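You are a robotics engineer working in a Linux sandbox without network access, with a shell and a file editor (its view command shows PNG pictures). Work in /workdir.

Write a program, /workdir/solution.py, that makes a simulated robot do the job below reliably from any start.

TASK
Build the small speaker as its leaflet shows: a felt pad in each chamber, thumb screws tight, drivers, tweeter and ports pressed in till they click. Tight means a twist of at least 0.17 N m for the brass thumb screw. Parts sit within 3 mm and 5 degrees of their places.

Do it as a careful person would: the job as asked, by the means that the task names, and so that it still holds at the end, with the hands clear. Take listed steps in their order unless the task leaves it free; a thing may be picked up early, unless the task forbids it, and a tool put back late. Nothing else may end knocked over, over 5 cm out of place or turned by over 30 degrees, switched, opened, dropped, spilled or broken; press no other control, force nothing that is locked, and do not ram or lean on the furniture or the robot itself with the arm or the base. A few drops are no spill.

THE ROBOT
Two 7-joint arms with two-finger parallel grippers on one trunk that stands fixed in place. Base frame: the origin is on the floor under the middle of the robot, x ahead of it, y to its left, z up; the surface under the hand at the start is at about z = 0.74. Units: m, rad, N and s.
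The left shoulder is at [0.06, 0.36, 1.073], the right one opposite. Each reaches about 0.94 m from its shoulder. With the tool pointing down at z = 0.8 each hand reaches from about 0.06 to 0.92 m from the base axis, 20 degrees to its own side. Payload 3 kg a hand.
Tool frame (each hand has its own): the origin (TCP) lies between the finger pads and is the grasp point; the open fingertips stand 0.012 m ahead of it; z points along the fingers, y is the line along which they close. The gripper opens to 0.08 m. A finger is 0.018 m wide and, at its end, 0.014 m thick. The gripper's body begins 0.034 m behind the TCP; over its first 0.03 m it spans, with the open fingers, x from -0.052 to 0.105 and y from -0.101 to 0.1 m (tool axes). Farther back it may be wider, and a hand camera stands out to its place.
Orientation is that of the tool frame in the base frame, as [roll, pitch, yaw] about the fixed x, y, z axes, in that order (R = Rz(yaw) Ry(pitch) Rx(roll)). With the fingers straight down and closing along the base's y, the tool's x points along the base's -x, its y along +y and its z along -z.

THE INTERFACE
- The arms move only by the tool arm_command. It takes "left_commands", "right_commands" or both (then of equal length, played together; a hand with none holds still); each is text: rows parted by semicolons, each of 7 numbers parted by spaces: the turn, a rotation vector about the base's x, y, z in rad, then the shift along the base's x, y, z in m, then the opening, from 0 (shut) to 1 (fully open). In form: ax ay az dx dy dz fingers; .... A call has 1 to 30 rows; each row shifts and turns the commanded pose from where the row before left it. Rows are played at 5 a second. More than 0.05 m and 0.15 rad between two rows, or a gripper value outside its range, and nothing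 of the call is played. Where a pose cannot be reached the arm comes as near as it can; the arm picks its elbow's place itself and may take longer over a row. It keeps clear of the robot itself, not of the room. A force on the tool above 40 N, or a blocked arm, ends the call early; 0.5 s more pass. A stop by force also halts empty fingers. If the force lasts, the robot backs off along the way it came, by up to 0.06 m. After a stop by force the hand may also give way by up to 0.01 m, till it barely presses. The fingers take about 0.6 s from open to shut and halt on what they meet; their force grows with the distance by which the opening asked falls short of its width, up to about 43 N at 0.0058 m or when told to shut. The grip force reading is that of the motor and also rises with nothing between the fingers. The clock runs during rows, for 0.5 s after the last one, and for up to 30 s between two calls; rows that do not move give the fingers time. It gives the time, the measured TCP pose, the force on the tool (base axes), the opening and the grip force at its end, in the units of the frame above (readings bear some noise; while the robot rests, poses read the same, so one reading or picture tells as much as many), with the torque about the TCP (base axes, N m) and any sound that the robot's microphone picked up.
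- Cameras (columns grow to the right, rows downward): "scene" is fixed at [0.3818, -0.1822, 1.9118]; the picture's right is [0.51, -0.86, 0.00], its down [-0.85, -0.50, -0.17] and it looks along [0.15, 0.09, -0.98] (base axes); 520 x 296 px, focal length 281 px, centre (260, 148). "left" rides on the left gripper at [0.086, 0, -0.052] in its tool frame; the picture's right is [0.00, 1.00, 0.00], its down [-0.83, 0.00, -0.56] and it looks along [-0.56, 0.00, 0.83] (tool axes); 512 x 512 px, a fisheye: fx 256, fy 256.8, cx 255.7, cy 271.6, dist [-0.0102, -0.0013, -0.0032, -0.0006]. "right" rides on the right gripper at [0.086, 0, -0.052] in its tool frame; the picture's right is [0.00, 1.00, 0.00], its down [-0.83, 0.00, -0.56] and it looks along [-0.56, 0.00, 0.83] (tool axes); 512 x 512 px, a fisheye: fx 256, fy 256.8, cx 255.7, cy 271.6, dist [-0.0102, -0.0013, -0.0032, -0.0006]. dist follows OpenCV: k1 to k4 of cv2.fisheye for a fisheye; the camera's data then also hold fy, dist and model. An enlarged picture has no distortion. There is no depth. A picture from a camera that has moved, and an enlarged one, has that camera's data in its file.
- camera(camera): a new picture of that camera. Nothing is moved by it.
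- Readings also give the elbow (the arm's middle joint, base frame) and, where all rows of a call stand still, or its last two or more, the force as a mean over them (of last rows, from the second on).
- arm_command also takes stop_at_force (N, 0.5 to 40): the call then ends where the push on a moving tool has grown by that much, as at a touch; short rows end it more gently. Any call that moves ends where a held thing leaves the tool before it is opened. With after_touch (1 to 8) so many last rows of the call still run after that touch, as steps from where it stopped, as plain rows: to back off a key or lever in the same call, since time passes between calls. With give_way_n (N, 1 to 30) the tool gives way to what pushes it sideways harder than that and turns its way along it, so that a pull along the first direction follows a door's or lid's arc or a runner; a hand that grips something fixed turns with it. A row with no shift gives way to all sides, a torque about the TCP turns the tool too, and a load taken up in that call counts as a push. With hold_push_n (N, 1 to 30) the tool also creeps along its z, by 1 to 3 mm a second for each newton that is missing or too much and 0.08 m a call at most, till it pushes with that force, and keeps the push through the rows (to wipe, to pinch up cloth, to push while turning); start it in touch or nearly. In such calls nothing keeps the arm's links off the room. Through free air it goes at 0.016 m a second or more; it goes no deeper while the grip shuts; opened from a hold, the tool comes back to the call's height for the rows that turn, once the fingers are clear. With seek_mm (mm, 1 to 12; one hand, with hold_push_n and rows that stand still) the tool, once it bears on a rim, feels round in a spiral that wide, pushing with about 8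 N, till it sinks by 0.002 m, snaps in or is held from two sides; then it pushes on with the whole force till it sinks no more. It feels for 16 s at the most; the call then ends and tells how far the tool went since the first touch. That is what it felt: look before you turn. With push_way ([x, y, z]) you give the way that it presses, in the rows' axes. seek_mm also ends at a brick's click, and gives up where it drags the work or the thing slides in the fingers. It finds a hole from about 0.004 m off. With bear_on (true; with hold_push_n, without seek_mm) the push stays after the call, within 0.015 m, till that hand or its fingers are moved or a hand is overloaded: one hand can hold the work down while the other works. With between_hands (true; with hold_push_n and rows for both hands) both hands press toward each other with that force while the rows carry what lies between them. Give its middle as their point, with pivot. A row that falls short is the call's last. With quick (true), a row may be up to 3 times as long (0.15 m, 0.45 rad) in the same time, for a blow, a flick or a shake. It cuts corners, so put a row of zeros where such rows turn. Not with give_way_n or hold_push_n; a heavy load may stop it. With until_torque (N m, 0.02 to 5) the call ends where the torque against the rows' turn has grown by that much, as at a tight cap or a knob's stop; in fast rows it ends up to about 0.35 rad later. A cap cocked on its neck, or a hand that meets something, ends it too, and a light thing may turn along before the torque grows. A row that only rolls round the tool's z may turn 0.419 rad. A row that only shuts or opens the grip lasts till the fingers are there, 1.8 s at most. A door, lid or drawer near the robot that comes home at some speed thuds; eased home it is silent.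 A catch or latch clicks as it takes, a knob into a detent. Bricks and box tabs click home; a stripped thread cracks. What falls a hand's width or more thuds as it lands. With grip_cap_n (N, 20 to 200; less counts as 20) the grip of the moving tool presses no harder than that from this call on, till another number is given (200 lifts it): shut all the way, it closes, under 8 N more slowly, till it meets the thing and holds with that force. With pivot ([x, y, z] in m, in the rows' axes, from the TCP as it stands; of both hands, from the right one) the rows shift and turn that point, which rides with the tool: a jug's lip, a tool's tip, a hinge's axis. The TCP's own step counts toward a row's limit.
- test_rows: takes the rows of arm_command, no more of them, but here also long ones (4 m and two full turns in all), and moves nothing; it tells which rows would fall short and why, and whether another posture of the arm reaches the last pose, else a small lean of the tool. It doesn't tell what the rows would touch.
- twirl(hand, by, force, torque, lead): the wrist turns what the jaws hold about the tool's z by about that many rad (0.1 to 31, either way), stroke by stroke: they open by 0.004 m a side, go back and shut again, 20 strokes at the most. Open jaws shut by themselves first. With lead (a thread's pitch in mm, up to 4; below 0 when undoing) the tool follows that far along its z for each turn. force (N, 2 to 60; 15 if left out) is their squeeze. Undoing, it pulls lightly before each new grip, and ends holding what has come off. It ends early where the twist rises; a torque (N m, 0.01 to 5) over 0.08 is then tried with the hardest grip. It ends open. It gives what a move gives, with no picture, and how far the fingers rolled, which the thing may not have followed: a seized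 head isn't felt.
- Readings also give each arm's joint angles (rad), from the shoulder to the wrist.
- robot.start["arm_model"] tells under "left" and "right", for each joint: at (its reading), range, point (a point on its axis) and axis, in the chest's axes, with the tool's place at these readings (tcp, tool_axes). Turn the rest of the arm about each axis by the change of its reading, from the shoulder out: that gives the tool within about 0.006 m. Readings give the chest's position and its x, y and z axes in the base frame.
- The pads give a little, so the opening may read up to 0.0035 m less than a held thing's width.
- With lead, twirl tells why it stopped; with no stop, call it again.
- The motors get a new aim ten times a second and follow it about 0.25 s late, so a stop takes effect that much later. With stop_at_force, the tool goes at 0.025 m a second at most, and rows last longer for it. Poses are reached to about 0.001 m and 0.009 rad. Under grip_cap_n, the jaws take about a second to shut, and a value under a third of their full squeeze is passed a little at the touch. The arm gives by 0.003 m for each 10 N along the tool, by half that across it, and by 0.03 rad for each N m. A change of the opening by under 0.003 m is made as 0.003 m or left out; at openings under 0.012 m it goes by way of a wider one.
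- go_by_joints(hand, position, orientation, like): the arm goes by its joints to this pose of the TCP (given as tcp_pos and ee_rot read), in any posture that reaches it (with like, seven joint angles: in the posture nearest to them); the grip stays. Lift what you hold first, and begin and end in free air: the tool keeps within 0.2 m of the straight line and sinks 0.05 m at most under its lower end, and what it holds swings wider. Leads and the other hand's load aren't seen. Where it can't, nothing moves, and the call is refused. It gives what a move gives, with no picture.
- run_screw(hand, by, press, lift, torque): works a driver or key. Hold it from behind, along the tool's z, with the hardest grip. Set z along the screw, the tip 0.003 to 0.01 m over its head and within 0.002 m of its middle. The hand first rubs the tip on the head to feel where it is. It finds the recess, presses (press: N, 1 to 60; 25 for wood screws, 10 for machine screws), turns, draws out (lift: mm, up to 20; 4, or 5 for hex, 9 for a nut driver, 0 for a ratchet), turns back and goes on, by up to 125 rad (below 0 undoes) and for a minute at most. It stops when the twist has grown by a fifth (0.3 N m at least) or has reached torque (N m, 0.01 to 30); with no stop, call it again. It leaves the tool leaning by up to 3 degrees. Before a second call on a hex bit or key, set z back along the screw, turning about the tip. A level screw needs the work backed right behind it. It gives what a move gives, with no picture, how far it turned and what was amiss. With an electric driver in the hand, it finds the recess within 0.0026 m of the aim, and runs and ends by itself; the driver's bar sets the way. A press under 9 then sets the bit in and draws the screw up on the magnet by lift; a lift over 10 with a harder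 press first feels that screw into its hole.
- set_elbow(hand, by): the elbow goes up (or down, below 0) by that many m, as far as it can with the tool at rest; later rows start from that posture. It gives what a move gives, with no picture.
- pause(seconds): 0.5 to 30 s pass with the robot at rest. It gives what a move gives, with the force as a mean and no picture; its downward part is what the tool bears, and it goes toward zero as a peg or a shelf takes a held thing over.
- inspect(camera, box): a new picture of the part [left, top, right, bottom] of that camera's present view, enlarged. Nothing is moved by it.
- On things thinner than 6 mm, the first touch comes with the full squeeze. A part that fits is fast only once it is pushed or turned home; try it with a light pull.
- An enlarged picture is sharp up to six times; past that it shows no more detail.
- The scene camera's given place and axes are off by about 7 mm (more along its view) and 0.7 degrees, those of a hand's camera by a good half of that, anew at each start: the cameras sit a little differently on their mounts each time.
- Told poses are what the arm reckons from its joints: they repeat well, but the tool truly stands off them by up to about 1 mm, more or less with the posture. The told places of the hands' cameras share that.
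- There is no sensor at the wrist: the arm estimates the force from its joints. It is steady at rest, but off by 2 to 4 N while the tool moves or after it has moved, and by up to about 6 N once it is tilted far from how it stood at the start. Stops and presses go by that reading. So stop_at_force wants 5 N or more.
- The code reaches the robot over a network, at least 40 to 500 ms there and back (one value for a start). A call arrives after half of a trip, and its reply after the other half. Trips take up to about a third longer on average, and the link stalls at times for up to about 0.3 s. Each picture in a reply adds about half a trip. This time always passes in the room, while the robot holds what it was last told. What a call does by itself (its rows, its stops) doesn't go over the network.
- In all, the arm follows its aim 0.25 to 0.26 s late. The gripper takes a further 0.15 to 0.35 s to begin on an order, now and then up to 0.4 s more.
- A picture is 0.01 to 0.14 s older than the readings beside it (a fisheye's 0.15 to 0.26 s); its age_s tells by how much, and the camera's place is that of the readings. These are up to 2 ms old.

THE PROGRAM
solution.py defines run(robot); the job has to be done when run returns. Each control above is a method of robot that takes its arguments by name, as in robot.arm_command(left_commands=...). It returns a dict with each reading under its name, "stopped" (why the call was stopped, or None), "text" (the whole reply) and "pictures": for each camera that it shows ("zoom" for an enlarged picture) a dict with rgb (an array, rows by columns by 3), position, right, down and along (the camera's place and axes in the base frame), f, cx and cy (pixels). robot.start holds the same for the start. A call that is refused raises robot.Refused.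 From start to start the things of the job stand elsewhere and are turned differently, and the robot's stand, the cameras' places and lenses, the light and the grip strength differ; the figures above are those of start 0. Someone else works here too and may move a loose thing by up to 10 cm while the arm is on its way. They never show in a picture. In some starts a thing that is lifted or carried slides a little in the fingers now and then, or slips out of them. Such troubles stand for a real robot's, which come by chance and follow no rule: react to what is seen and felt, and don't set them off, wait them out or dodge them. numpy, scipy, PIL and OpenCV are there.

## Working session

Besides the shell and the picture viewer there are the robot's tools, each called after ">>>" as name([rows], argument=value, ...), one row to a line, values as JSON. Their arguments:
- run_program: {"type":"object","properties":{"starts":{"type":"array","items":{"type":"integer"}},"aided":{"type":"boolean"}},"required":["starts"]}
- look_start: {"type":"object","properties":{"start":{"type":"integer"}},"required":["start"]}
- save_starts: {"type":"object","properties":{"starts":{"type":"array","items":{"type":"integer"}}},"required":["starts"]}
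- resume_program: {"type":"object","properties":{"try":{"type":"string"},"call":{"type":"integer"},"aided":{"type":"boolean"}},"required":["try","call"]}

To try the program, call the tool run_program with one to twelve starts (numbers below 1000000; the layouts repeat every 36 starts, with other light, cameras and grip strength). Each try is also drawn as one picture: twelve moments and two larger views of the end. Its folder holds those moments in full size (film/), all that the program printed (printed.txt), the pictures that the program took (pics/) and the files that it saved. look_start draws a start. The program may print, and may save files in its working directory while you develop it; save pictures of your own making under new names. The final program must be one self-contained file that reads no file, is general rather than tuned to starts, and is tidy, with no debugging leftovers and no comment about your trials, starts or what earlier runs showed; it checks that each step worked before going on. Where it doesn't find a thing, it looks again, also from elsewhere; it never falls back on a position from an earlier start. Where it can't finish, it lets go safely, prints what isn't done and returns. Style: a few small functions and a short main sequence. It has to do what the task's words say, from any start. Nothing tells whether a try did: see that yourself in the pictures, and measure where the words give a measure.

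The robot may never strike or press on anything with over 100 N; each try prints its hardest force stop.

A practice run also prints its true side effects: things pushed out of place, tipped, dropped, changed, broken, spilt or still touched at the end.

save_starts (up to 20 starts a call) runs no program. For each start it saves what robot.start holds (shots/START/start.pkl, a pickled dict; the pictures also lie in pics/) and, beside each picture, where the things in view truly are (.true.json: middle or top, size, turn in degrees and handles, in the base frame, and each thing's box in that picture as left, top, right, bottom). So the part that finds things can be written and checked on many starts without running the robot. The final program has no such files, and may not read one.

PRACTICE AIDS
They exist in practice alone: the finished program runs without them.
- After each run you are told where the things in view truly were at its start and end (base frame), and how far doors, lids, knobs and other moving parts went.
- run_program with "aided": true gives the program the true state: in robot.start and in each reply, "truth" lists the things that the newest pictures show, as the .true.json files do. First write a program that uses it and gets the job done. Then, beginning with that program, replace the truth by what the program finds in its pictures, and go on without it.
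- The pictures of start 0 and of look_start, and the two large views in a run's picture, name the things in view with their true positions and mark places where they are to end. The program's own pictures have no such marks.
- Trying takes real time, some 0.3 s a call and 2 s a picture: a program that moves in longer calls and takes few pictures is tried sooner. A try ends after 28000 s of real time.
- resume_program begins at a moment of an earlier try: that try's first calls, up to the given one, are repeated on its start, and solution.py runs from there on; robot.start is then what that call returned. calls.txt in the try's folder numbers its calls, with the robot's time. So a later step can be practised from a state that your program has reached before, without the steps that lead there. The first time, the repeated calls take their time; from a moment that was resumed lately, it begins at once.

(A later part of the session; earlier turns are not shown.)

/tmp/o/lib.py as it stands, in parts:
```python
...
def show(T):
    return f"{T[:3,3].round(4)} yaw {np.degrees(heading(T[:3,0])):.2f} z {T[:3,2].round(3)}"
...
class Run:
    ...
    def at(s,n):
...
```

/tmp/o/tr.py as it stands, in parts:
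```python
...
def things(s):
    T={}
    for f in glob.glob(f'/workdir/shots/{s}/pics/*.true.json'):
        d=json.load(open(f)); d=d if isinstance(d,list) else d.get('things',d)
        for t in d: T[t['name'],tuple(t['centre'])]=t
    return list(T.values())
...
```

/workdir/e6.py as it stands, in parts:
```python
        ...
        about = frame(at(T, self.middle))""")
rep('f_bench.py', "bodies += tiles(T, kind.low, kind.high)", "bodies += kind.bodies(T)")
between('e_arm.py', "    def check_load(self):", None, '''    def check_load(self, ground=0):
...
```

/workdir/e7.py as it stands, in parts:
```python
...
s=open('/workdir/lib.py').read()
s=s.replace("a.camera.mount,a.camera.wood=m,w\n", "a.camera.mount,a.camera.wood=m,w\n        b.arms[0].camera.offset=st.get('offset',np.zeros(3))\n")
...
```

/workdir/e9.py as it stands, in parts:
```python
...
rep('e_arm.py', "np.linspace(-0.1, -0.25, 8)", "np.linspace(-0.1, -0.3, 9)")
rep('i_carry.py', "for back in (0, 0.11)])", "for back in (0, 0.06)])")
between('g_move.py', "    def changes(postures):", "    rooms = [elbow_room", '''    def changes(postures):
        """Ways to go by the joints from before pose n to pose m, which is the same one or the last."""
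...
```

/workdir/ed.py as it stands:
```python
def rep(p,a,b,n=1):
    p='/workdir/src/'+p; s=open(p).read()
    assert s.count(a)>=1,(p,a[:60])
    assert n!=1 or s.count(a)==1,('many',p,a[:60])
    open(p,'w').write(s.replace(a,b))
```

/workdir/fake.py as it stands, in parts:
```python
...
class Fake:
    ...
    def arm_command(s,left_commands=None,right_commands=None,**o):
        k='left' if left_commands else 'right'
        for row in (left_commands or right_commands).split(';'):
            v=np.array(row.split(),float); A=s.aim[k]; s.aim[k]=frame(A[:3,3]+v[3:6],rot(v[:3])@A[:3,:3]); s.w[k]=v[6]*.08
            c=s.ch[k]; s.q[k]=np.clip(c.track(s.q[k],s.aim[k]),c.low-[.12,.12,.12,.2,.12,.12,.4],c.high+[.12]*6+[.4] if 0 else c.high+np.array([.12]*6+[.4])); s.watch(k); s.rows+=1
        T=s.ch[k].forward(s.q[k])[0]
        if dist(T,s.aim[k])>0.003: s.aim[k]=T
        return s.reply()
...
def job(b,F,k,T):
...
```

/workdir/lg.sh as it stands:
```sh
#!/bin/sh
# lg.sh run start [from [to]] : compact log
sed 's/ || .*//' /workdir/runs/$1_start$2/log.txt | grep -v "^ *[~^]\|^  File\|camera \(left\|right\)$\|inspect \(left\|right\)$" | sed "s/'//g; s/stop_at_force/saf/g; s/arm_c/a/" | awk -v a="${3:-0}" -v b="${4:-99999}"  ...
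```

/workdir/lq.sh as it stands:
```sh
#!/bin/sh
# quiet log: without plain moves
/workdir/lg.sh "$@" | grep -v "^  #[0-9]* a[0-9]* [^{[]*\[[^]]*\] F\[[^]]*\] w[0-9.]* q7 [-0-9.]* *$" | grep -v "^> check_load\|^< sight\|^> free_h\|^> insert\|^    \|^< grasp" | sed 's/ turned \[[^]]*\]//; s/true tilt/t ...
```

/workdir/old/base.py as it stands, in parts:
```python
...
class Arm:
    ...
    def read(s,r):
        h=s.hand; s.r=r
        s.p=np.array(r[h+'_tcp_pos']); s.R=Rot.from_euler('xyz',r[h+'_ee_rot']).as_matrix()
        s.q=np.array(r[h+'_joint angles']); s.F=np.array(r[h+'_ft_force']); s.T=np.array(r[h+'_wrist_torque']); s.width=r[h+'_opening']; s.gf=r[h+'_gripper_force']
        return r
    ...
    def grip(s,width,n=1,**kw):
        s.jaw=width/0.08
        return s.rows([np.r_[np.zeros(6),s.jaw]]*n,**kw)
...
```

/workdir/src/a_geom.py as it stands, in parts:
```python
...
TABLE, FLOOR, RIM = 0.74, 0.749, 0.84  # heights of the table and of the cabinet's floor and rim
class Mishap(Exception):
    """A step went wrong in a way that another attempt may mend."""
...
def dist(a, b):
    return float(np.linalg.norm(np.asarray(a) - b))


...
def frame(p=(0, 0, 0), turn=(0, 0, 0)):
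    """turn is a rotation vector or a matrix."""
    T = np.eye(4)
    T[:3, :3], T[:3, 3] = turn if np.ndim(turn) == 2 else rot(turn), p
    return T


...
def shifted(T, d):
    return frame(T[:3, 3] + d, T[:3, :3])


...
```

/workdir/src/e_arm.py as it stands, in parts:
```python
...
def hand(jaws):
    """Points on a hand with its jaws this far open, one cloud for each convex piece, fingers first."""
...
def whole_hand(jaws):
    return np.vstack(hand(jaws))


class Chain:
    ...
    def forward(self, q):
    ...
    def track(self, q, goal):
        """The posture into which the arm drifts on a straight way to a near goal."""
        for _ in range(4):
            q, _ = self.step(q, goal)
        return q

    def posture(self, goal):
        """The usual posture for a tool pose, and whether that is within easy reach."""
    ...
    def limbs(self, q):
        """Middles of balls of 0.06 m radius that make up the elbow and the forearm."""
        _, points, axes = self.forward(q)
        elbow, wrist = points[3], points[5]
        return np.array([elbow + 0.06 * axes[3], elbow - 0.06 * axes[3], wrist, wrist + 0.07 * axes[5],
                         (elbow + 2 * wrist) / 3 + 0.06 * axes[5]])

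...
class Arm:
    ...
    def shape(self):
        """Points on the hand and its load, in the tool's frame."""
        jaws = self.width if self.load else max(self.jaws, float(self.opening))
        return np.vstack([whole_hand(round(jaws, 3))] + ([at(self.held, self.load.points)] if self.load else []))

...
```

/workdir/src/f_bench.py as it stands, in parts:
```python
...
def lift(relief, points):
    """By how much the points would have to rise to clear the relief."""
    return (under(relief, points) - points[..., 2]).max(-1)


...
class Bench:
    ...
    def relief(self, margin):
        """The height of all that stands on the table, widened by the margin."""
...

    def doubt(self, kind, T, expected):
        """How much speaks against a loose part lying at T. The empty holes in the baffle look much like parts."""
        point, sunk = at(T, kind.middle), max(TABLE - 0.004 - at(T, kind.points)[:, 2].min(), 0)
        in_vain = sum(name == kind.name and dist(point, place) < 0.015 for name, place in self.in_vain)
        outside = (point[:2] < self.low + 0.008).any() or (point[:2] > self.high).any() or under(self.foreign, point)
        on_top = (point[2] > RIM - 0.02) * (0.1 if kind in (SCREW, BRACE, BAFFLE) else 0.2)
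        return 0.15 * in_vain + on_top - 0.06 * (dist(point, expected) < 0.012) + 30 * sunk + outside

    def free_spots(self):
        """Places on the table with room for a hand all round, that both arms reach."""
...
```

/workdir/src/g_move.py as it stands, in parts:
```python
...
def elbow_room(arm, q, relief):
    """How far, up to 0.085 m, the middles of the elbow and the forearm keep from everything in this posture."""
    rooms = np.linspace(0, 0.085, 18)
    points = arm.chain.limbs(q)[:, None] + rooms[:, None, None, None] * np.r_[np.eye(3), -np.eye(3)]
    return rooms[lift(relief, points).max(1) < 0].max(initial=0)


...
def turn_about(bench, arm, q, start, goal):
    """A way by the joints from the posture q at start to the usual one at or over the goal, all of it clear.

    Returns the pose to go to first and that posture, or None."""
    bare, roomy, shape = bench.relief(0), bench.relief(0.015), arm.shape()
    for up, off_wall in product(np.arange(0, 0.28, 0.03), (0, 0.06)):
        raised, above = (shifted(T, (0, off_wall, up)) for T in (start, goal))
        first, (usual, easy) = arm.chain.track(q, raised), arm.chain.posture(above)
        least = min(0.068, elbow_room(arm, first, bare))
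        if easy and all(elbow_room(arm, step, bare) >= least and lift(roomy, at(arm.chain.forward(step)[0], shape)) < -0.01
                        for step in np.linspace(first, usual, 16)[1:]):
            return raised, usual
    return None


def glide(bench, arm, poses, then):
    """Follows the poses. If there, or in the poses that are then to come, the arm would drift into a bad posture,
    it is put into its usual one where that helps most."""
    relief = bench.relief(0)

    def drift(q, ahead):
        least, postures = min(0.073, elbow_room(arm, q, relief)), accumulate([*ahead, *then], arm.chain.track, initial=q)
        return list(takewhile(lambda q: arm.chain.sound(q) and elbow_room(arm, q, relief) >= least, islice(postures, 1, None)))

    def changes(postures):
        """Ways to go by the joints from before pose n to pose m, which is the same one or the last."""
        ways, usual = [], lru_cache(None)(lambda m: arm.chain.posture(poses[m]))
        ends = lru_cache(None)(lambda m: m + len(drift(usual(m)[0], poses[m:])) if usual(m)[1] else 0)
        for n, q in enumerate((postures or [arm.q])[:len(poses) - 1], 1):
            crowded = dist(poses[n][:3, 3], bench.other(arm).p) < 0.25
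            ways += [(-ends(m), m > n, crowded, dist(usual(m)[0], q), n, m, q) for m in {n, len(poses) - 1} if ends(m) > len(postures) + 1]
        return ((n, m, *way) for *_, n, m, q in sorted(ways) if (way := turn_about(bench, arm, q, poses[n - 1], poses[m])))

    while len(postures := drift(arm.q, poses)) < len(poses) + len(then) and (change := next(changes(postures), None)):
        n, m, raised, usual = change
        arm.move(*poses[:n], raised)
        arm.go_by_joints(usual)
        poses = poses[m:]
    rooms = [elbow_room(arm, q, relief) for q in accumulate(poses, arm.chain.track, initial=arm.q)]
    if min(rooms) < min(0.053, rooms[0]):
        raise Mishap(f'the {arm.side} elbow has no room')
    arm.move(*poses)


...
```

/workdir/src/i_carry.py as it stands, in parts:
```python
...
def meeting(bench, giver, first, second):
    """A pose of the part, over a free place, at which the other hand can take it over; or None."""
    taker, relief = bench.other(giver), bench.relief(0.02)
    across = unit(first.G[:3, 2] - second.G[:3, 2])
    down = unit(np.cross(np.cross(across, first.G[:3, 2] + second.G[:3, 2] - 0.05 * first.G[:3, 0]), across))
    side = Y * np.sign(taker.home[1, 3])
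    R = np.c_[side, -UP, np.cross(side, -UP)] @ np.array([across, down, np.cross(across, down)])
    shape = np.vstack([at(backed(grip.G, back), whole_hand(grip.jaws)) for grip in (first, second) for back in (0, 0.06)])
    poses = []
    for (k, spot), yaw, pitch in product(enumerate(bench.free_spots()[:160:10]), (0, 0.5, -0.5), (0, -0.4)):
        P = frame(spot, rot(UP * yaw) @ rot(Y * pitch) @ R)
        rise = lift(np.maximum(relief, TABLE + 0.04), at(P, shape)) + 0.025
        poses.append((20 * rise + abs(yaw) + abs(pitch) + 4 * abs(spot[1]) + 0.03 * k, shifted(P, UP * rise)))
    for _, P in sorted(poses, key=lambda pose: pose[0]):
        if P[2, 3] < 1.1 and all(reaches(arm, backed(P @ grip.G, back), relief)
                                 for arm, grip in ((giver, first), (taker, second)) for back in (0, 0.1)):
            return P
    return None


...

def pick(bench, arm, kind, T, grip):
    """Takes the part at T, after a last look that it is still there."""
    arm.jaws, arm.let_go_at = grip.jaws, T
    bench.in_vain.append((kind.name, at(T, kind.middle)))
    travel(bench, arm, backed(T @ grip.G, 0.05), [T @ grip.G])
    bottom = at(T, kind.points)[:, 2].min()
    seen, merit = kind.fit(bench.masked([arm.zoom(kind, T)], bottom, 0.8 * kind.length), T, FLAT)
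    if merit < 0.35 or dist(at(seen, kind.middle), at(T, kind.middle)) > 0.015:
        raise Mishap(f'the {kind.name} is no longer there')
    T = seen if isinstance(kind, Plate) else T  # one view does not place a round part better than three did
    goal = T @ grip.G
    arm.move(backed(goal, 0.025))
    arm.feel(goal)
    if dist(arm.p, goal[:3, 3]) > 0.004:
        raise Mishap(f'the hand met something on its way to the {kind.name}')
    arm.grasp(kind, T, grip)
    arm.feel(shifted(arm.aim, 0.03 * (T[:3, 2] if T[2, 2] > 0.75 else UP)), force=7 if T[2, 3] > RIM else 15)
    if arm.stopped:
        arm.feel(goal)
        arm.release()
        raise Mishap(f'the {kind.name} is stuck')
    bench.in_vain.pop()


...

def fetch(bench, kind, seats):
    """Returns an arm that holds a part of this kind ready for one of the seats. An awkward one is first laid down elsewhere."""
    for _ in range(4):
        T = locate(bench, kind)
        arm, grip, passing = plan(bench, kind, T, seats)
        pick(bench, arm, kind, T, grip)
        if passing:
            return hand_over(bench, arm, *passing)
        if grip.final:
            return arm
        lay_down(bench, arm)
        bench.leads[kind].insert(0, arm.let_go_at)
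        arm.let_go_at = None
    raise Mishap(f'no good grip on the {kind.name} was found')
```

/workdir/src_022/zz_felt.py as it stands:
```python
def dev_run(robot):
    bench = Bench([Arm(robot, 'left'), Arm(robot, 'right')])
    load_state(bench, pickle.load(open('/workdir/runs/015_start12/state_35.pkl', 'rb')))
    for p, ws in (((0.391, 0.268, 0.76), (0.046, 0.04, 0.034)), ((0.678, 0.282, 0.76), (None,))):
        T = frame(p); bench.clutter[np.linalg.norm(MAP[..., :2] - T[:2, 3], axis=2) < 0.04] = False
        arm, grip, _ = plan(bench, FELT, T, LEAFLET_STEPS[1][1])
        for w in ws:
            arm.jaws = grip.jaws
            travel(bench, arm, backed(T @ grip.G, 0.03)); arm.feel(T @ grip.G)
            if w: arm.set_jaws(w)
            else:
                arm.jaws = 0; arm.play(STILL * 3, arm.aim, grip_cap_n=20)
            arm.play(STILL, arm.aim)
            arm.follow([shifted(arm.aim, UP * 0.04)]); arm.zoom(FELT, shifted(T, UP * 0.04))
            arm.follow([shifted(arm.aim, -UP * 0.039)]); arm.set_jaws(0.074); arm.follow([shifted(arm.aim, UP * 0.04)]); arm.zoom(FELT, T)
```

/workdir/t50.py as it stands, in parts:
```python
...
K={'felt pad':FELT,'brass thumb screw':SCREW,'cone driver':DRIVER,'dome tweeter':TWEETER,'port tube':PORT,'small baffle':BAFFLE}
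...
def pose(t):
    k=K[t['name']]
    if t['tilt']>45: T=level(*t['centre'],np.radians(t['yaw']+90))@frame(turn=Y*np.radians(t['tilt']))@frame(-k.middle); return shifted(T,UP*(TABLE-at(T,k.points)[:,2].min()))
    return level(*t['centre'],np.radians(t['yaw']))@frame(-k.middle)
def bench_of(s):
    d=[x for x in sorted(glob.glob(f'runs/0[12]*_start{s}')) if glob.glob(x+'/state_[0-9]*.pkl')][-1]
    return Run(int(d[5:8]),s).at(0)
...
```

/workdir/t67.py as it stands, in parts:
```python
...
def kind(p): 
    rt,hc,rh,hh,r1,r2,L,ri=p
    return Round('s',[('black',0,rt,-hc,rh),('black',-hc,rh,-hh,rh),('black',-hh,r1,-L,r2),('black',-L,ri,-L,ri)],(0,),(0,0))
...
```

```bash
cd /workdir && ./lg.sh 022 4 400 420 | grep -v "fit check" | cut -c1-250; grep -n "#41[0-5] \|#409" runs/022_start4/log.txt | sed 's/.*#/#/; s/ t[0-9.]* / /; s/F\[.*|| \[/ q[/' | cut -c1-200; ls runs/022_start4/; grep -i -A6 "side effects" runs/022_start4/*.txt | head -20
```

```text
  #400 a11 t1373.1 R p[0.6847,-0.3848,0.9375] F[1.1,0.2,-0.3] w0.053 q7 -0.098  
< search 3s thumb screw 0.86 [ 0.575 -0.322  0.751] t90 | 0.84 [ 0.651 -0.24   0.751] t90 | 0.53 [ 0.479 -0.232  0.818] t67 | 0.41 [ 0.734 -0.475  0.751] t90
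< locate 4s [ 0.5751 -0.3218  0.751 ] yaw -136.3 tilt 90 [err [0.3 0.3 0. ] true tilt 90 yaw -72.0]
< plan 0s right final False w 0.005 lean 15 cam 18 meet [0.42 0.04 0.87] giver lean 45 cam -90 taker lean 45 cam 69
  #402 a30 t1384.2 R p[0.6036,-0.3065,0.8869] F[2.4,1.0,-0.3] w0.0139 q7 -2.676  
  #403 a7 t1386.2 R p[0.5975,-0.3008,0.8067] F[3.7,0.2,-1.4] w0.0139 q7 -2.735  
  fit pick thumb screw merit 0.91 moved [-1.5 -0.7  0. ] turned [0. 0. 0.] [err [-1.2 -0.5  0. ] true tilt 90 yaw -72.0]
  #405 a2 t1387.8 R p[0.5986,-0.3075,0.7828] F[1.4,0.1,0.4] w0.0139 q7 -2.702  
  #406 a10 t1390.4 R p[0.6,-0.3138,0.7585] F[2.2,-0.1,-1.6] w0.0139 q7 -2.674 {saf: 8} 
  #407 a2 t1391.9 R p[0.6,-0.3138,0.7583] F[2.3,-0.1,-1.5] w0.0031 q7 -2.674  
< grasp 0s held [-0.0278 -0.0019  0.0071] z [-1.     0.     0.003]
  #408 a2 t1392.9 R p[0.6003,-0.3137,0.7883] F[0.3,1.3,-1.2] w0.0031 q7 -2.721  
> hand_over 
  #409 a2 t1394.8 R p[0.6,-0.3133,0.8183] F[1.2,-0.7,-0.5] w0.0031 q7 -2.773  
> change_posture right [-0.077  0.429  0.178  2.232 -0.688  0.532 -2.773]
  #410 a2 t1395.9 R p[0.5999,-0.3134,0.8183] F[1.2,-0.7,-0.4] w0.0031 q7 -2.773  
  #411 go_by t1397.3 R p[0.5991,-0.3126,0.8188] F[1.9,-0.2,-0.1] w0.0031 q7 -2.92  
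  #412 a28 t1403.6 R p[0.418,0.0144,0.8559] F[2.4,-4.2,-0.4] w0.0031 q7 -2.536  
> check_load 
< check_load 0s False held [-0.0278 -0.0019  0.0071] z [-1.     0.     0.003] [err [2.  0.7 2.3] true tilt 43 yaw -116.0]
  #414 a26 t1410.7 L p[0.4206,0.0823,0.9143] F[-0.3,-2.8,1.3] w0.0422 q7 -2.585  
  #415 a3 t1411.7 L p[0.4212,0.0763,0.9079] F[0.0,-1.8,2.1] w0.0422 q7 -2.601  [stopped in row 2 (left hand): the force on the tool passed its limit at 40 N (the readings are from after the stop)]
!! hand_over: the left arm fell short
#409 arm_c2 R p[0.6,-0.3133,0.8183]  q[-0.077, 0.429, 0.178, 2.232, -0.688, 0.532, -2.773] || rot[2.881, 0.003, 0.321] g42.0 M[0.0, 0.17, 0.0]
#410 arm_c2 R p[0.5999,-0.3134,0.8183]  q[-0.077, 0.429, 0.178, 2.232, -0.688, 0.532, -2.773] || rot[2.881, 0.003, 0.321] g41.7 M[0.0, 0.18, 0.02]
#411 go_by R p[0.5991,-0.3126,0.8188]  q[0.244, 0.419, -0.131, 2.257, -0.466, 0.466, -2.92] || rot[2.881, 0.003, 0.321] g42.1 M[-0.1, 0.28, 0.02]
#412 arm_c28 R p[0.418,0.0144,0.8559]  q[-0.017, 0.374, 0.777, 2.391, 1.707, 0.342, -2.536] || rot[-3.14, 0.791, -1.574] g42.2 M[-0.17, 0.13, 0.18]
#413 inspect right
#414 arm_c26 L p[0.4206,0.0823,0.9143]  q[1.449, -0.033, -0.916, 2.621, 1.456, 0.637, -2.585] || rot[2.892, 0.751, 1.208] g0.1 M[0.32, -0.06, 0.11]
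#415 arm_c3 L p[0.4212,0.0763,0.9079]  q[1.456, 0.01, -0.908, 2.606, 1.501, 0.651, -2.601] || rot[2.895, 0.744, 1.215] g0.0 M[0.37, -0.27, 0.06]
calls.txt
film
film.png
log.txt
pics
printed.txt
solution.py
state_106.pkl
state_125.pkl
state_145.pkl
state_173.pkl
state_240.pkl
state_281.pkl
state_310.pkl
state_339.pkl
state_34.pkl
state_368.pkl
state_415.pkl
state_60.pkl
state_86.pkl
truths.pkl
```

```bash
cd /workdir && cat > t78.py <<'EOF'
from lib import *
r=Run(22,4); b=r.at(415)
P=lambda p,e: frame(p,Rotation.from_euler('xyz',e).as_matrix())
R=P([0.418,0.0144,0.8559],[-3.14,0.791,-1.574]); L=P([0.4212,0.0763,0.9079],[2.895,0.744,1.215])
a,c=at(R,whole_hand(0.003)),at(L,whole_hand(0.042))
for i,h in enumerate(hand(0.042)):
    d,j=cKDTree(a).query(at(L,h)); k=d.argmin(); print(i,round(d.min(),4),h[k].round(3),whole_hand(0.003)[j[k]].round(3),round(lift(b.relief(0),at(L,h)),3))
print(show(b.cabinet),[show(T) for T,_ in b.blocks])
print(b.arms[0].chain.limbs(np.array([1.456, 0.01, -0.908, 2.606, 1.501, 0.651, -2.601])),b.arms[1].chain.limbs(np.array([-0.017, 0.374, 0.777, 2.391, 1.707, 0.342, -2.536])))
EOF
python3 t78.py; cat runs/022_start4/printed.txt | tail -5; grep -h "passed its limit" runs/02[012]_start*/log.txt | cut -c1-100; W=200 ./lq.sh 022 4 415 | head -30
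```

```text
0 0.0417 [-0.009  0.026  0.012] [-0.054 -0.018 -0.046] -0.157
1 0.0522 [-0.009 -0.021  0.012] [-0.054  0.018 -0.046] -0.147
2 0.0492 [-0.011  0.03  -0.006] [-0.054 -0.018 -0.046] -0.169
3 0.0595 [-0.011 -0.026 -0.006] [-0.054  0.018 -0.046] -0.157
4 0.0589 [-0.012  0.033 -0.02 ] [-0.054 -0.018 -0.046] -0.18
5 0.0697 [-0.012 -0.033 -0.02 ] [-0.054  0.018 -0.046] -0.166
6 0.0658 [-0.022  0.031 -0.034] [-0.054 -0.018 -0.046] -0.096
7 0.0778 [-0.034  0.023 -0.05 ] [-0.054 -0.018 -0.046] -0.099
8 0.0656 [-0.054  0.018 -0.046] [-0.085  0.    -0.1  ] -0.218
9 0.1104 [ 0.02   0.018 -0.06 ] [-0.054 -0.018 -0.046] -0.157
10 0.1278 [ 0.073  0.011 -0.038] [-0.009 -0.016  0.012] -0.117
11 0.0978 [-0.082  0.022 -0.1  ] [-0.085  0.    -0.1  ] -0.18
[0.5945 0.072  0.8398] yaw 91.86 z [0.001 0.001 1.   ] ['[0.7482 0.0394 0.7624] yaw 90.16 z [ 0.001 -0.001  1.   ]', '[0.5255 0.3231 0.767 ] yaw 94.35 z [0. 0. 1.]', '[ 0.7193 -0.26    0.765 ] yaw 90.31 z [0.    0.002 1.   ]']
[[0.162  0.3652 1.3889]
 [0.0995 0.2627 1.388 ]
 [0.3583 0.1779 1.0987]
 [0.3095 0.2137 1.0635]
 [0.2407 0.2539 1.1651]] [[ 0.193  -0.2616  1.361 ]
 [ 0.2699 -0.3484  1.3303]
 [ 0.3669 -0.0813  1.0527]
 [ 0.4245 -0.0534  1.0811]
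 [ 0.3711 -0.132   1.1747]]
Trying again, as the thumb screw does not go into its seat.
Trying again, as the thumb screw does not go into its seat.
Trying again, as the thumb screw does not go into its seat.
Trying again, as the left arm fell short.
ABORT
  #55 arm_c2 t195.1 L p[0.4701,0.1446,0.8421] F[0.0,1.6,1.0] w0.0343 q7 -0.862 {'hold_push_n': 8,'se
  #79 arm_c9 t234.3 R p[0.5639,0.1021,0.8526] F[0.7,-1.2,-0.8] w0.0593 q7 1.073 {'stop_at_force': 8}
  #103 arm_c2 t297.8 L p[0.5547,0.1098,0.8372] F[0.2,2.0,6.3] w0.049 q7 -0.463  ['stopped in row 1 (
  #150 arm_c2 t406.3 L p[0.7649,0.4348,0.7589] F[0.3,-0.5,5.4] w0.0384 q7 -0.115  ['stopped in row 2
  #606 arm_c10 t2033.3 R p[0.3942,0.1053,0.8615] F[-1.1,2.1,3.7] w0.0497 q7 -1.171 {'hold_push_n': 2
  #840 arm_c26 t2584.0 L p[0.644,0.1759,0.8055] F[-0.6,1.1,5.6] w0.0 q7 0.065  ['hardest press of ba
  #631 arm_c2 t2182.7 L p[0.5546,0.0092,0.8899] F[-0.1,0.9,2.1] w0.0322 q7 0.14 {'hold_push_n': 8,'s
  #643 arm_c2 t2211.2 L p[0.5548,0.0101,0.8684] F[-0.8,-0.6,0.2] w0.0357 q7 0.094  ['stopped in row 
  #694 arm_c2 t2326.5 L p[0.3212,0.1032,0.8919] F[-1.1,0.3,1.3] w0.0322 q7 -1.473 {'hold_push_n': 8,
  #700 arm_c15 t2334.5 L p[0.3198,0.0997,0.8919] F[-0.8,0.0,0.0] w0.0322 q7 -1.48 {'stop_at_force': 
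  #701 arm_c2 t2336.6 L p[0.3211,0.1009,0.892] F[-2.2,1.0,4.2] w0.0322 q7 -1.482 {'hold_push_n': 8,'
  #708 arm_c2 t2346.8 L p[0.3204,0.1012,0.8917] F[-1.2,0.7,0.0] w0.0322 q7 -1.475 {'hold_push_n': 8,
  #715 arm_c2 t2358.8 L p[0.3199,0.1047,0.8917] F[-1.3,1.1,1.5] w0.0322 q7 -1.482 {'hold_push_n': 8,
  #766 arm_c2 t2488.2 L p[0.325,0.1017,0.892] F[-1.0,0.2,2.2] w0.0324 q7 -1.293 {'hold_push_n': 8,'s
  #415 arm_c3 t1411.7 L p[0.4212,0.0763,0.9079] F[0.0,-1.8,2.1] w0.0422 q7 -2.601  ['stopped in row 
  #110 arm_c2 t323.9 L p[0.4383,0.3375,0.7575] F[-1.1,-0.4,3.7] w0.0369 q7 -1.114  ['stopped in row 
  #415 a3 t1411.7 L p[0.4212,0.0763,0.9079] F[0.0,-1.8,2.1] w0.0422 q7 -2.601  [stopped in row 2 (left hand): the force on the tool passed its limit at 40 N (the readings are from after the stop)]
!! hand_over: the left arm fell short
```

```bash
cd /workdir && sed -n 415,417p runs/022_start4/calls.txt | cut -c1-400; cat > solution.py <<'EOF'
def run(robot):
    robot.inspect(camera='scene', box=[170,130,290,250]); robot.camera(camera='left'); robot.camera(camera='right')
    for k in range(4):
        r=robot.arm_command(left_commands=';'.join(['0 0 0 0.00003 -0.00177 -0.00177 0.5275']*4), stop_at_force=8)
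        print(r['left_tcp_pos'],r['left_ft_force'],r['right_ft_force'],r['stopped'],r['left_joint angles'])
        if r['stopped']: break
    robot.camera(camera='left'); robot.camera(camera='right')
EOF
```

```text
415 1411.7 s arm_command
```

>>> resume_program(try="022_start4", call=414, aided=true)

```text
start 4: the program ran to its end; ended at 1415 s after 7 calls; force stops 0; side effects: cs cabinet is still touched; cs screw3 is still touched; picture: runs/023_start4/film.png
truly, at the start (base frame, m): small speaker cabinet middle [0.596, 0.073, 0.79], turned -89.0 degrees; window brace middle [0.502, 0.322, 0.787], turned -86.0 degrees; window brace middle [0.554, 0.326, 0.787], turned -86.0 degrees; felt pad middle [0.408, 0.002, 0.75], turned 175.0 degrees; felt pad middle [0.895, 0.315, 0.75], turned -74.0 degrees; felt pad middle [0.747, 0.312, 0.75], turned -124.0 degrees; small baffle middle [0.75, 0.04, 0.768], turned -90.0 degrees; brass thumb screw middle [0.556, -0.269, 0.751], turned -6.0 degrees; brass thumb screw middle [0.636, -0.238, 0.751], turned 172.0 degrees; brass thumb screw middle [0.321, -0.253, 0.751], turned -67.0 degrees; brass thumb screw middle [0.708, -0.146, 0.751], turned -27.0 degrees; cone driver middle [0.473, -0.21, 0.762], turned -144.0 degrees; cone driver middle [0.702, -0.454, 0.762], turned -9.0 degrees; dome tweeter middle [0.567, -0.163, 0.753], turned -3.0 degrees; port tube middle [0.463, -0.372, 0.755], turned -130.0 degrees; port tube middle [0.797, -0.171, 0.755], turned 81.0 degrees
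truly, at the end (base frame, m): small speaker cabinet middle [0.393, 0.085, 0.812], turned -151.0 degrees; window brace middle [0.426, 0.103, 0.811], turned 119.0 degrees; window brace middle [0.36, 0.065, 0.811], turned 119.0 degrees; felt pad middle [0.452, 0.122, 0.772], turned -66.0 degrees; felt pad middle [0.392, 0.09, 0.772], turned -176.0 degrees; small baffle middle [0.366, 0.134, 0.808], turned 25.0 degrees; brass thumb screw middle [0.321, -0.253, 0.751], turned -67.0 degrees; brass thumb screw middle [0.418, 0.026, 0.857], turned -116.0 degrees; cone driver middle [0.702, -0.454, 0.762], turned -9.0 degrees; port tube middle [0.797, -0.171, 0.755], turned 81.0 degrees; brace rack middle [0.525, 0.324, 0.753], turned -86.0 degrees; baffle rest middle [0.749, 0.04, 0.751], turned -90.0 degrees; fittings block middle [0.72, -0.26, 0.752], turned -90.0 degrees
[0.4208, 0.0761, 0.9078] [-1.0, 0.1, 3.2] [4.6, -3.3, 0.5] None [1.456, 0.01, -0.906, 2.606, 1.497, 0.649, -2.601]
[0.4205, 0.0748, 0.9068] [-1.2, -2.3, 3.9] [2.9, -1.2, -0.2] stopped in row 3 (left hand): the force on the tool changed by as much as was asked; the commanded pose now lies on the row's line, as far along as the tool got [1.457, 0.014, -0.899, 2.606, 1.503, 0.639, -2.594]
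```

```bash
cd /workdir && W=210 ./lq.sh 022 4 281 400 | grep -v "fit check_load\|^< check_load" | sed 's/ q7 [-0-9.]*//; s/stopped in row//; s/hold_push_n/hp/; s/,push_way: \[0,0,-1\]//' | cut -c1-190 | head -90
```

```text
< search 2s thumb screw 0.58 [0.642 0.219 0.854] t0 | 0.35 [0.715 0.021 0.773] t90 | 0.00 [0.824 0.064 0.773] t90 | -0.56 [0.746 0.015 0.749] t90 | -0.59 [0.498 0.329 0.781] t69 | -0.81 [0.4
< locate 3s [0.6423 0.2187 0.8538] yaw 0.0 tilt 0 [err [-0.7 -0.3 -4.2] tt 0 yaw -16.0]
< plan 1s left final True w 0.022 lean 0 cam 180
  fit pick thumb screw merit 0.87 moved [3.8 0.  0. ] [err [ 3.1 -0.3 -4.2] tt 0 yaw -16.0]
  #291 a10 t1100.3 L p[0.646,0.2186,0.8548] F[-0.5,-0.8,1.4] w0.0418 {saf: 8} 
  fit sight baffle merit 0.11 moved [-2.  -0.3  0.7] [err [  0.5  -4.3 -19.3] tt 7 yaw 91.0]
  fit sight baffle merit 0.08 moved [ 3.3 -1.2  1.2] [err [  6.8  -3.2 -16.8] tt 6 yaw 91.0]
  fit sight baffle merit 0.09 moved [-3.7  0.6  0.5] [err [  2.8  -1.4 -15.5] tt 5 yaw 90.0]
  fit sight baffle merit 0.10 moved [-1.9  1.1  0.5] [err [  7.6  -1.9 -13.5] tt 5 yaw 89.0]
!! insert: the thumb screw does not go into its seat
> lay_down 
  #310 a30 t1144.8 L p[0.5196,0.0895,1.0148] F[0.2,0.2,0.8] w0.0  [heard: thud, 19 (left hand): the held thing left the tool]
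!! lay_down: the thumb screw slipped out
> fetch ===== thumb screw (4 to go) after call 310
< search 2s thumb screw 0.70 [0.627 0.135 0.854] t0 | -0.66 [ 0.666 -0.072  0.851] t90 | -0.67 [ 0.639 -0.089  0.854] t69 | -0.67 [ 0.658 -0.08   0.851] t90 | -0.68 [ 0.642 -0.095  0.837] t0
< locate 4s [0.6274 0.1345 0.8538] yaw 0.0 tilt 0 [err [ 0.4  0.5 -6.2] tt 5 yaw -39.0]
< plan 1s left final True w 0.022 lean 0 cam 180
  fit pick thumb screw merit 0.83 moved [ 4.9 -0.4  0. ] [err [ 5.3  0.2 -6.2] tt 5 yaw -39.0]
  #320 a10 t1167.8 L p[0.6312,0.134,0.8575] F[0.0,-0.2,2.1] w0.0422 {saf: 8} [ 10 (left hand): TOUCH]
  fit sight baffle merit 0.04 moved [1.6 1.1 0.1] [err [ 20.2  -5.9 -19.9] tt 7 yaw 84.0]
  fit sight baffle merit 0.07 moved [-4.5  1.5  0.2] [err [ 16.   -5.5 -18.8] tt 6 yaw 83.0]
  fit sight baffle merit 0.08 moved [-0.5  0.8 -0.7] [err [ 22.   -6.2 -17.7] tt 6 yaw 83.0]
  fit sight baffle merit 0.08 moved [-4.8  2.5 -0.5] [err [ 18.7  -4.5 -15.5] tt 6 yaw 82.0]
!! insert: the thumb screw does not go into its seat
> lay_down 
  #339 a30 t1213.7 L p[0.5222,0.0924,1.0101] F[-1.0,1.6,0.9] w0.0  [heard: thud, 20 (left hand): the held thing left the tool]
!! lay_down: the thumb screw slipped out
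> fetch ===== thumb screw (4 to go) after call 339
< search 2s thumb screw 0.74 [0.583 0.118 0.854] t0 | -0.63 [ 0.666 -0.069  0.851] t90 | -0.66 [ 0.658 -0.078  0.851] t90 | -0.66 [ 0.641 -0.085  0.851] t90
< locate 4s [0.5826 0.1181 0.8538] yaw 0.0 tilt 0 [err [-1.4 -0.9 -4.2] tt 0 yaw -64.0]
< plan 1s left final True w 0.022 lean 0 cam 180
  fit pick thumb screw merit 0.87 moved [3.8 0.  0. ] [err [ 2.3 -0.9 -4.2] tt 0 yaw -64.0]
  #349 a10 t1237.1 L p[0.5867,0.1185,0.8549] F[-0.5,-0.6,1.0] w0.0422 {saf: 8} 
  fit sight baffle merit 0.06 moved [-0.8 -0.7  0.1] [err [ 28.7 -14.7 -19.9] tt 7 yaw 78.0]
  fit sight baffle merit 0.10 moved [ 2.8 -2.4 -0.1] [err [ 30.4 -16.4 -18.1] tt 6 yaw 79.0]
  fit sight baffle merit 0.03 moved [-2.2 -0.  -0.1] [err [ 28.3 -12.  -16.1] tt 6 yaw 79.0]
  fit sight baffle merit 0.06 moved [-1.5  4.3 -0.1] [err [ 29.   -7.7 -15.1] tt 6 yaw 79.0]
!! insert: the thumb screw does not go into its seat
> lay_down 
  #368 a30 t1285.9 L p[0.4837,0.0734,1.009] F[0.0,1.3,1.6] w0.0  [heard: thud, 24 (left hand): the held thing left the tool]
!! lay_down: the thumb screw slipped out
> fetch ===== thumb screw (4 to go) after call 368
< search 2s thumb screw -0.10 [ 0.629 -0.143  0.854] t69 | -0.46 [0.498 0.135 0.754] t69 | -0.48 [0.486 0.173 0.74 ] t180 | -0.66 [ 0.656 -0.074  0.851] t90 | -0.66 [ 0.652 -0.084  0.851] t9
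< search 2s thumb screw 0.82 [ 0.694 -0.14   0.751] t90 | 0.74 [ 0.652 -0.241  0.751] t90
< locate 7s [ 0.6941 -0.1395  0.751 ] yaw 135.5 tilt 90 [err [ 0.5 -0.6  0. ] tt 90 yaw -27.0]
< plan 7s right final False w 0 lean 12 cam -46
  fit pick thumb screw merit 0.92 moved [-1.4  1.   0. ] [err [-1.   0.2  0. ] tt 90 yaw -27.0]
  #385 a10 t1341.5 R p[0.6994,-0.1419,0.7607] F[1.5,0.5,0.1] w0.033 {saf: 8} 
> lay_down 
> change_posture right [-0.333  1.082  0.904  1.435 -0.759  1.23  -1.642]
  #390 go_by t1348.3 R p[0.6745,-0.1329,0.8394] F[2.4,-0.8,-0.6] w0.0221  
  #391 go_by t1349.8 R p[0.6977,-0.1401,0.8806] F[0.7,-0.7,-0.1] w0.0221  
  #393 a9 t1355.8 R p[0.58,-0.3199,0.7605] F[2.7,0.1,1.0] w0.0221 {saf: 6} [ 9 (right hand): TOUCH]
< search 3s thumb screw 0.86 [ 0.575 -0.322  0.751] t90 | 0.84 [ 0.651 -0.24   0.751] t90 | 0.53 [ 0.479 -0.232  0.818] t67 | 0.41 [ 0.734 -0.475  0.751] t90
< locate 4s [ 0.5751 -0.3218  0.751 ] yaw -136.3 tilt 90 [err [0.3 0.3 0. ] tt 90 yaw -72.0]
< plan 0s right final False w 0.005 lean 15 cam 18 meet [0.42 0.04 0.87] giver lean 45 cam -90 taker lean 45 cam 69
```

```bash
cd /workdir && for a in "255 280" "292 296" "321 324" "350 353"; do W=230 ./lg.sh 022 4 $a | grep "^  #\|^!!\|fit hover\|finished" | sed 's/ q7 [-0-9.]*//' | cut -c1-230; echo; done
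```

```text
  #255 a15 t1023.8 L p[0.6312,0.2042,0.8906] F[-0.3,0.0,-7.6] w0.0207  
  #257 a11 t1027.4 L p[0.6342,0.1482,1.0275] F[-0.1,0.9,-8.8] w0.0207  
  #259 a11 t1032.9 L p[0.6309,0.2052,0.8904] F[0.4,2.2,-6.1] w0.0207  
  #261 a11 t1036.5 L p[0.6348,0.1481,1.0284] F[0.4,0.6,-7.4] w0.0204  
  #263 a11 t1041.8 L p[0.6308,0.2054,0.89] F[0.2,2.5,-6.2] w0.0204  
  #265 a10 t1045.3 L p[0.6342,0.1482,1.0281] F[0.3,-0.3,-8.0] w0.0204  
  #267 a10 t1049.8 L p[0.6314,0.2038,0.8925] F[-1.1,-0.7,2.1] w0.0  [heard: thud,stopped in row 8 (left hand): the held thing left the tool]
!! insert: the thumb screw slipped out
  #268 a3 t1051.1 L p[0.6317,0.2027,0.9427] F[0.5,0.6,0.7] w0.0  
> finished [ 0.131 -0.041  0.019]
  #269 a6 t1053.6 L p[0.6311,0.2041,0.9108] F[-1.6,0.5,0.8] w0.0697  
  #271 a11 t1057.2 L p[0.6375,0.1464,1.0282] F[-0.3,-0.7,0.9] w0.0697  
  #273 a11 t1062.7 L p[0.6314,0.2041,0.9106] F[-0.2,-0.5,0.5] w0.0697  
  #275 a11 t1066.5 L p[0.6373,0.1462,1.0282] F[-0.6,-0.2,0.1] w0.0697  
  #277 a11 t1072.0 L p[0.6314,0.2045,0.9109] F[0.1,-0.4,1.4] w0.0697  
  #279 a11 t1075.6 L p[0.6375,0.1464,1.0279] F[0.0,-0.7,0.9] w0.0697  
  fit hover thumb screw merit 0.92 moved [ 9.3 14.6 -0. ] turned [0. 0. 0.] [err [-2.5 -0.2  0.6] true tilt 0 yaw -16.0]
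< finished 7s False

  #292 a2 t1101.7 L p[0.646,0.2186,0.8549] F[-0.4,-0.9,1.4] w0.0207  
  #293 a2 t1102.8 L p[0.6457,0.2188,0.8838] F[-0.6,-2.4,-11.5] w0.0207  
  #294 a14 t1106.3 L p[0.6315,0.2049,0.8921] F[0.0,1.8,-7.1] w0.0207  
  #296 a11 t1109.9 L p[0.6352,0.1482,1.0282] F[0.4,-0.7,-9.9] w0.0207  

  #321 a2 t1169.7 L p[0.6313,0.1343,0.8575] F[-0.2,0.9,1.8] w0.0207  
  #322 a2 t1170.8 L p[0.6315,0.1347,0.8877] F[-1.4,2.4,-5.3] w0.0211  
  #323 a14 t1174.3 L p[0.6305,0.2032,0.894] F[-2.0,-1.9,-8.8] w0.0207  

  #350 a2 t1239.1 L p[0.5867,0.1183,0.855] F[-0.1,-1.4,0.9] w0.0207  
  #351 a2 t1240.1 L p[0.5859,0.1182,0.8838] F[-1.4,-1.7,-10.5] w0.0207  
  #352 a14 t1243.8 L p[0.6319,0.2041,0.8925] F[-0.7,0.3,-7.7] w0.0207  
```

```bash
cd /workdir && cat > e10.py <<'EOF'
from ed import rep
def between(p, a, b, new):
    p='/workdir/src/'+p; s=open(p).read(); i=s.index(a); j=s.index(b,i) if b else len(s); open(p,'w').write(s[:i]+new+s[j:])
rep('i_carry.py', "force=7 if T[2, 3] > RIM else 15", "force=5.5 if T[2, 3] > RIM else 15")
rep('i_carry.py', """    arm.jaws, arm.let_go_at = grip.jaws, T
    bench.in_vain.append((kind.name, at(T, kind.middle)))
""", """    arm.jaws = grip.jaws
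""")
rep('i_carry.py', """        raise Mishap(f'the {kind.name} is stuck')
    bench.in_vain.pop()
""", """        raise Mishap(f'the {kind.name} is stuck')
""")
rep('i_carry.py', """        pick(bench, arm, kind, T, grip)
        if passing:""", """        arm.let_go_at = T
        bench.in_vain.append((kind.name, at(T, kind.middle)))
        if in_a_seat(bench, T, seats) and bench.failures(kind, T) < 3:
            raise Mishap(f'the {kind.name} may need only finishing')
        pick(bench, arm, kind, T, grip)
        bench.in_vain.pop()
        if passing:""")
rep('i_carry.py', "def fetch(", '''def in_a_seat(bench, T, seats):
    gaps = [np.abs(T[:3, 3] - at(bench.cabinet, seat[:3, 3])) for seat in seats]
    return T[2, 2] > 0.98 and any((gap < (0.03, 0.03, 0.007)).all() for gap in gaps)


def fetch(''')
rep('f_bench.py', """        in_vain = sum(name == kind.name and dist(point, place) < 0.015 for name, place in self.in_vain)
""", "")
rep('f_bench.py', "return 0.15 * in_vain + on_top", "return 0.15 * self.failures(kind, T) + on_top")
rep('f_bench.py', "    def doubt(", '''    def failures(self, kind, T):
        return sum(name == kind.name and dist(at(T, kind.middle), place) < 0.015 for name, place in self.in_vain)

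    def doubt(''')
rep('i_carry.py', "for back in (0, 0.06)])", "for back in (0, 0.09)])")
rep('i_carry.py', "bench.free_spots()[:160:10]", "bench.free_spots()[::7]")
rep('i_carry.py', "+ 0.03 * k,", "+ 0.025 * k,")
between('g_move.py', "    bare, roomy, shape = bench.relief(0)", "def glide(", '''    bare, roomy, shape = bench.relief(0), bench.relief(0.015), arm.shape()
    least = min(0.068, elbow_room(arm, q, bare))
    for off_wall in (0, 0.06):
        first = q
        for up in np.arange(0, 0.28, 0.03):
            raised, above = (shifted(T, (0, off_wall, up)) for T in (start, goal))
            first, (usual, easy) = arm.chain.track(first, raised), arm.chain.posture(above)
            if elbow_room(arm, first, bare) < least:
                break
            if easy and all(elbow_room(arm, step, bare) >= least and lift(roomy, at(arm.chain.forward(step)[0], shape)) < -0.01
                            for step in np.linspace(first, usual, 16)[1:]):
                return raised, usual
    return None


''')
EOF
python3 e10.py; (timeout 570 python3 fake.py 14 4 9 1 3 5 2 8 > o1.txt 2>&1 & timeout 570 python3 fake.py 17 15 12 0 6 7 11 13 16 > o2.txt 2>&1; wait); cat o1.txt o2.txt | tr '|' '\n' | grep "ROOM\|Error\|^[0-9]" | sed 's/^\([0-9]* [0-9]*s\)[^R]*$/\1/'
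```

```text
14 68s thumb  rL lP !! the left arm fell short j6 ROOM 0.128 hand 0.056 uns6 
 thumb  rP y0.10z0.87 j3 ROOM 0.016 hand 0.056 uns7 
 thumb  rL rP y0.10z0.87 j3 ROOM 0.050 hand 0.056 uns8 
4 55s
9 42s
1 39s
 thumb  rP y-0.18z0.87 j2 ROOM 0.072 hand -0.001 uns0 
 thumb  rP y-0.18z0.87 j6 ROOM 0.092 hand -0.001 uns0 
 port rP y-0.14z0.89 j1 ROOM 0.064 hand 0.004 uns0 
3 65s thumb  lP y-0.12z0.87 j5 ROOM 0.084 hand 0.056 uns6 
 port rL rP y-0.10z0.88 j6 ROOM 0.063 hand 0.056 uns0
5 48s
2 51s felt p lF j0 ROOM 0.673 hand 0.512 uns10 
 felt p lF j0 ROOM 0.673 hand 0.512 uns10 
 felt p lF j0 ROOM 0.673 hand 0.512 uns13 
8 53s
 thumb  rL lP y-0.16z0.87 j9 ROOM 0.078 hand 0.056 uns4 
 thumb  rP y-0.18z0.87 j0 ROOM 0.094 hand -0.001 uns0 
 thumb  lP y-0.18z0.87 j3 ROOM 0.118 hand 0.052 uns3 
 tweete rF j0 ROOM 0.113 hand 0.006 uns0 
17 54s
15 61s
12 51s
 port rL rP y0.04z0.88 j8 ROOM 0.104 hand 0.058 uns8 
0 43s thumb  rP y0.08z0.87 j8 ROOM 0.028 hand 0.104 uns7 
6 50s
 thumb  rP y-0.18z0.87 j1 ROOM 0.085 hand 0.004 uns0 
 port rP y0.18z0.88 j5 ROOM 0.082 hand 0.052 uns4 
7 47s
 port rL lP y-0.12z0.86 j7 ROOM 0.090 hand 0.054 uns8 
11 38s
 port !! no hand gets to the port j1 ROOM 0.136 hand 0.054 uns0
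13 62s
 port rL rP y0.00z0.88 j4 ROOM 0.155 hand 0.104 uns28 
16 37s
 thumb  rP y0.10z0.87 j8 ROOM 0.078 hand 0.104 uns6 
```

```bash
cd /workdir && cat > fake3.py <<'EOF'
from fake import *
s=int(sys.argv[1]); b=bench_of(s); F=Fake(b); LOGS=[]
oa,oj=F.arm_command,F.go_by_joints
def wrapc(f,name):
    def g(**k):
        r0=F.room; F.room=1; r=f(**k); side='left' if k.get('left_commands') or k.get('hand')=='left' else 'right'
        if side=='right': LOGS.append(f"{name} {sys._getframe(3).f_code.co_name}/{sys._getframe(4).f_code.co_name}/{sys._getframe(5).f_code.co_name} p{r['right_tcp_pos'].round(3)} q{F.q['right'].round(2)} room {F.room:.3f}")
        F.room=min(F.room,r0); return r
    return g
F.arm_command=wrapc(oa,'cmd'); F.go_by_joints=wrapc(oj,'JNT')
for t in sorted(things(s),key=lambda t:list(K).index(t['name']) if t['name'] in K else 9):
    if t['name'] in K:
        LOGS.clear(); bad,txt=job(b,F,K[t['name']],pose(t))
        if F.room<0.055:
            i=min(range(len(LOGS)),key=lambda i:float(LOGS[i].split()[-1])); print(txt); print('\n'.join(LOGS[max(i-7,0):i+3])); break
EOF
python3 fake3.py 14 > o1.txt 2>&1 & python3 fake3.py 0 > o2.txt 2>&1; wait; cat o1.txt o2.txt | sed 's/  */ /g'
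```

```text
thumb rP y0.10z0.87 j3 ROOM 0.016 hand 0.056 uns7
cmd set_jaws/grasp/pick p[ 0.404 -0.157 0.755] q[-0.03 0.44 0.38 2.6 -0.88 0.21 0.76] room 0.166
cmd follow/feel/pick p[ 0.404 -0.157 0.785] q[-0.16 0.34 0.54 2.65 -0.73 0.26 0.63] room 0.157
cmd follow/move/glide p[0.44 0.078 0.857] q[-0.32 0.88 0.91 2.32 -0.84 -0.12 -0.44] room 0.109
cmd hand_over/job/<module> p[0.44 0.078 0.857] q[-0.32 0.88 0.91 2.32 -0.84 -0.12 -0.44] room 0.129
cmd set_jaws/release/hand_over p[0.44 0.078 0.857] q[-0.32 0.88 0.91 2.32 -0.84 -0.12 -0.44] room 0.129
cmd follow/move/hand_over p[0.44 0.022 0.871] q[-0.58 0.89 1.03 2.45 -0.9 -0.06 -0.5 ] room 0.065
cmd follow/move/hand_over p[ 0.44 -0.006 0.899] q[-0.78 0.91 1.17 2.52 -0.91 0.05 -0.53] room 0.023
cmd follow/move/glide p[0.44 0.054 1.066] q[-0.91 0.9 1.66 2.4 -0.71 0.38 -0.41] room 0.016
JNT glide/travel/park p[0.401 0.039 0.881] q[-0.39 0.57 1.13 2.37 -0.12 0.47 -0.81] room 0.148
JNT glide/travel/park p[0.436 0.01 0.895] q[ 0.12 0.25 0.59 2.34 0.47 0.56 -1.21] room 0.215
thumb rP y0.08z0.87 j8 ROOM 0.028 hand 0.104 uns7
cmd set_jaws/grasp/pick p[ 0.464 -0.118 0.759] q[ 0.61 0.49 -0.04 2.57 0.1 -0.19 1.61] room 0.321
cmd follow/feel/pick p[ 0.464 -0.118 0.789] q[ 0.64 0.39 -0.07 2.61 0.11 -0.12 1.61] room 0.309
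cmd follow/move/glide p[0.419 0.056 0.856] q[-0.34 0.84 0.85 2.34 -1.25 -0.17 -0.07] room 0.167
cmd hand_over/job/<module> p[0.419 0.056 0.856] q[-0.34 0.84 0.85 2.34 -1.25 -0.17 -0.07] room 0.167
cmd set_jaws/release/hand_over p[0.419 0.056 0.856] q[-0.34 0.84 0.85 2.34 -1.25 -0.17 -0.07] room 0.167
cmd follow/move/hand_over p[ 0.419 -0.001 0.87 ] q[-0.67 0.92 1.03 2.47 -1.29 -0.03 -0.2 ] room 0.085
cmd follow/move/hand_over p[ 0.419 -0.029 0.898] q[-0.91 0.99 1.2 2.56 -1.21 0.11 -0.33] room 0.036
cmd follow/move/glide p[0.419 0.031 0.976] q[-0.86 0.97 1.43 2.49 -1.07 0.24 -0.25] room 0.028
JNT glide/travel/park p[0.383 0.009 0.837] q[-0.49 0.72 1.09 2.48 -0.47 0.32 -0.66] room 0.156
JNT glide/travel/park p[ 0.391 -0.035 0.799] q[-0.11 0.48 0.75 2.47 0.12 0.4 -1.08] room 0.232
```

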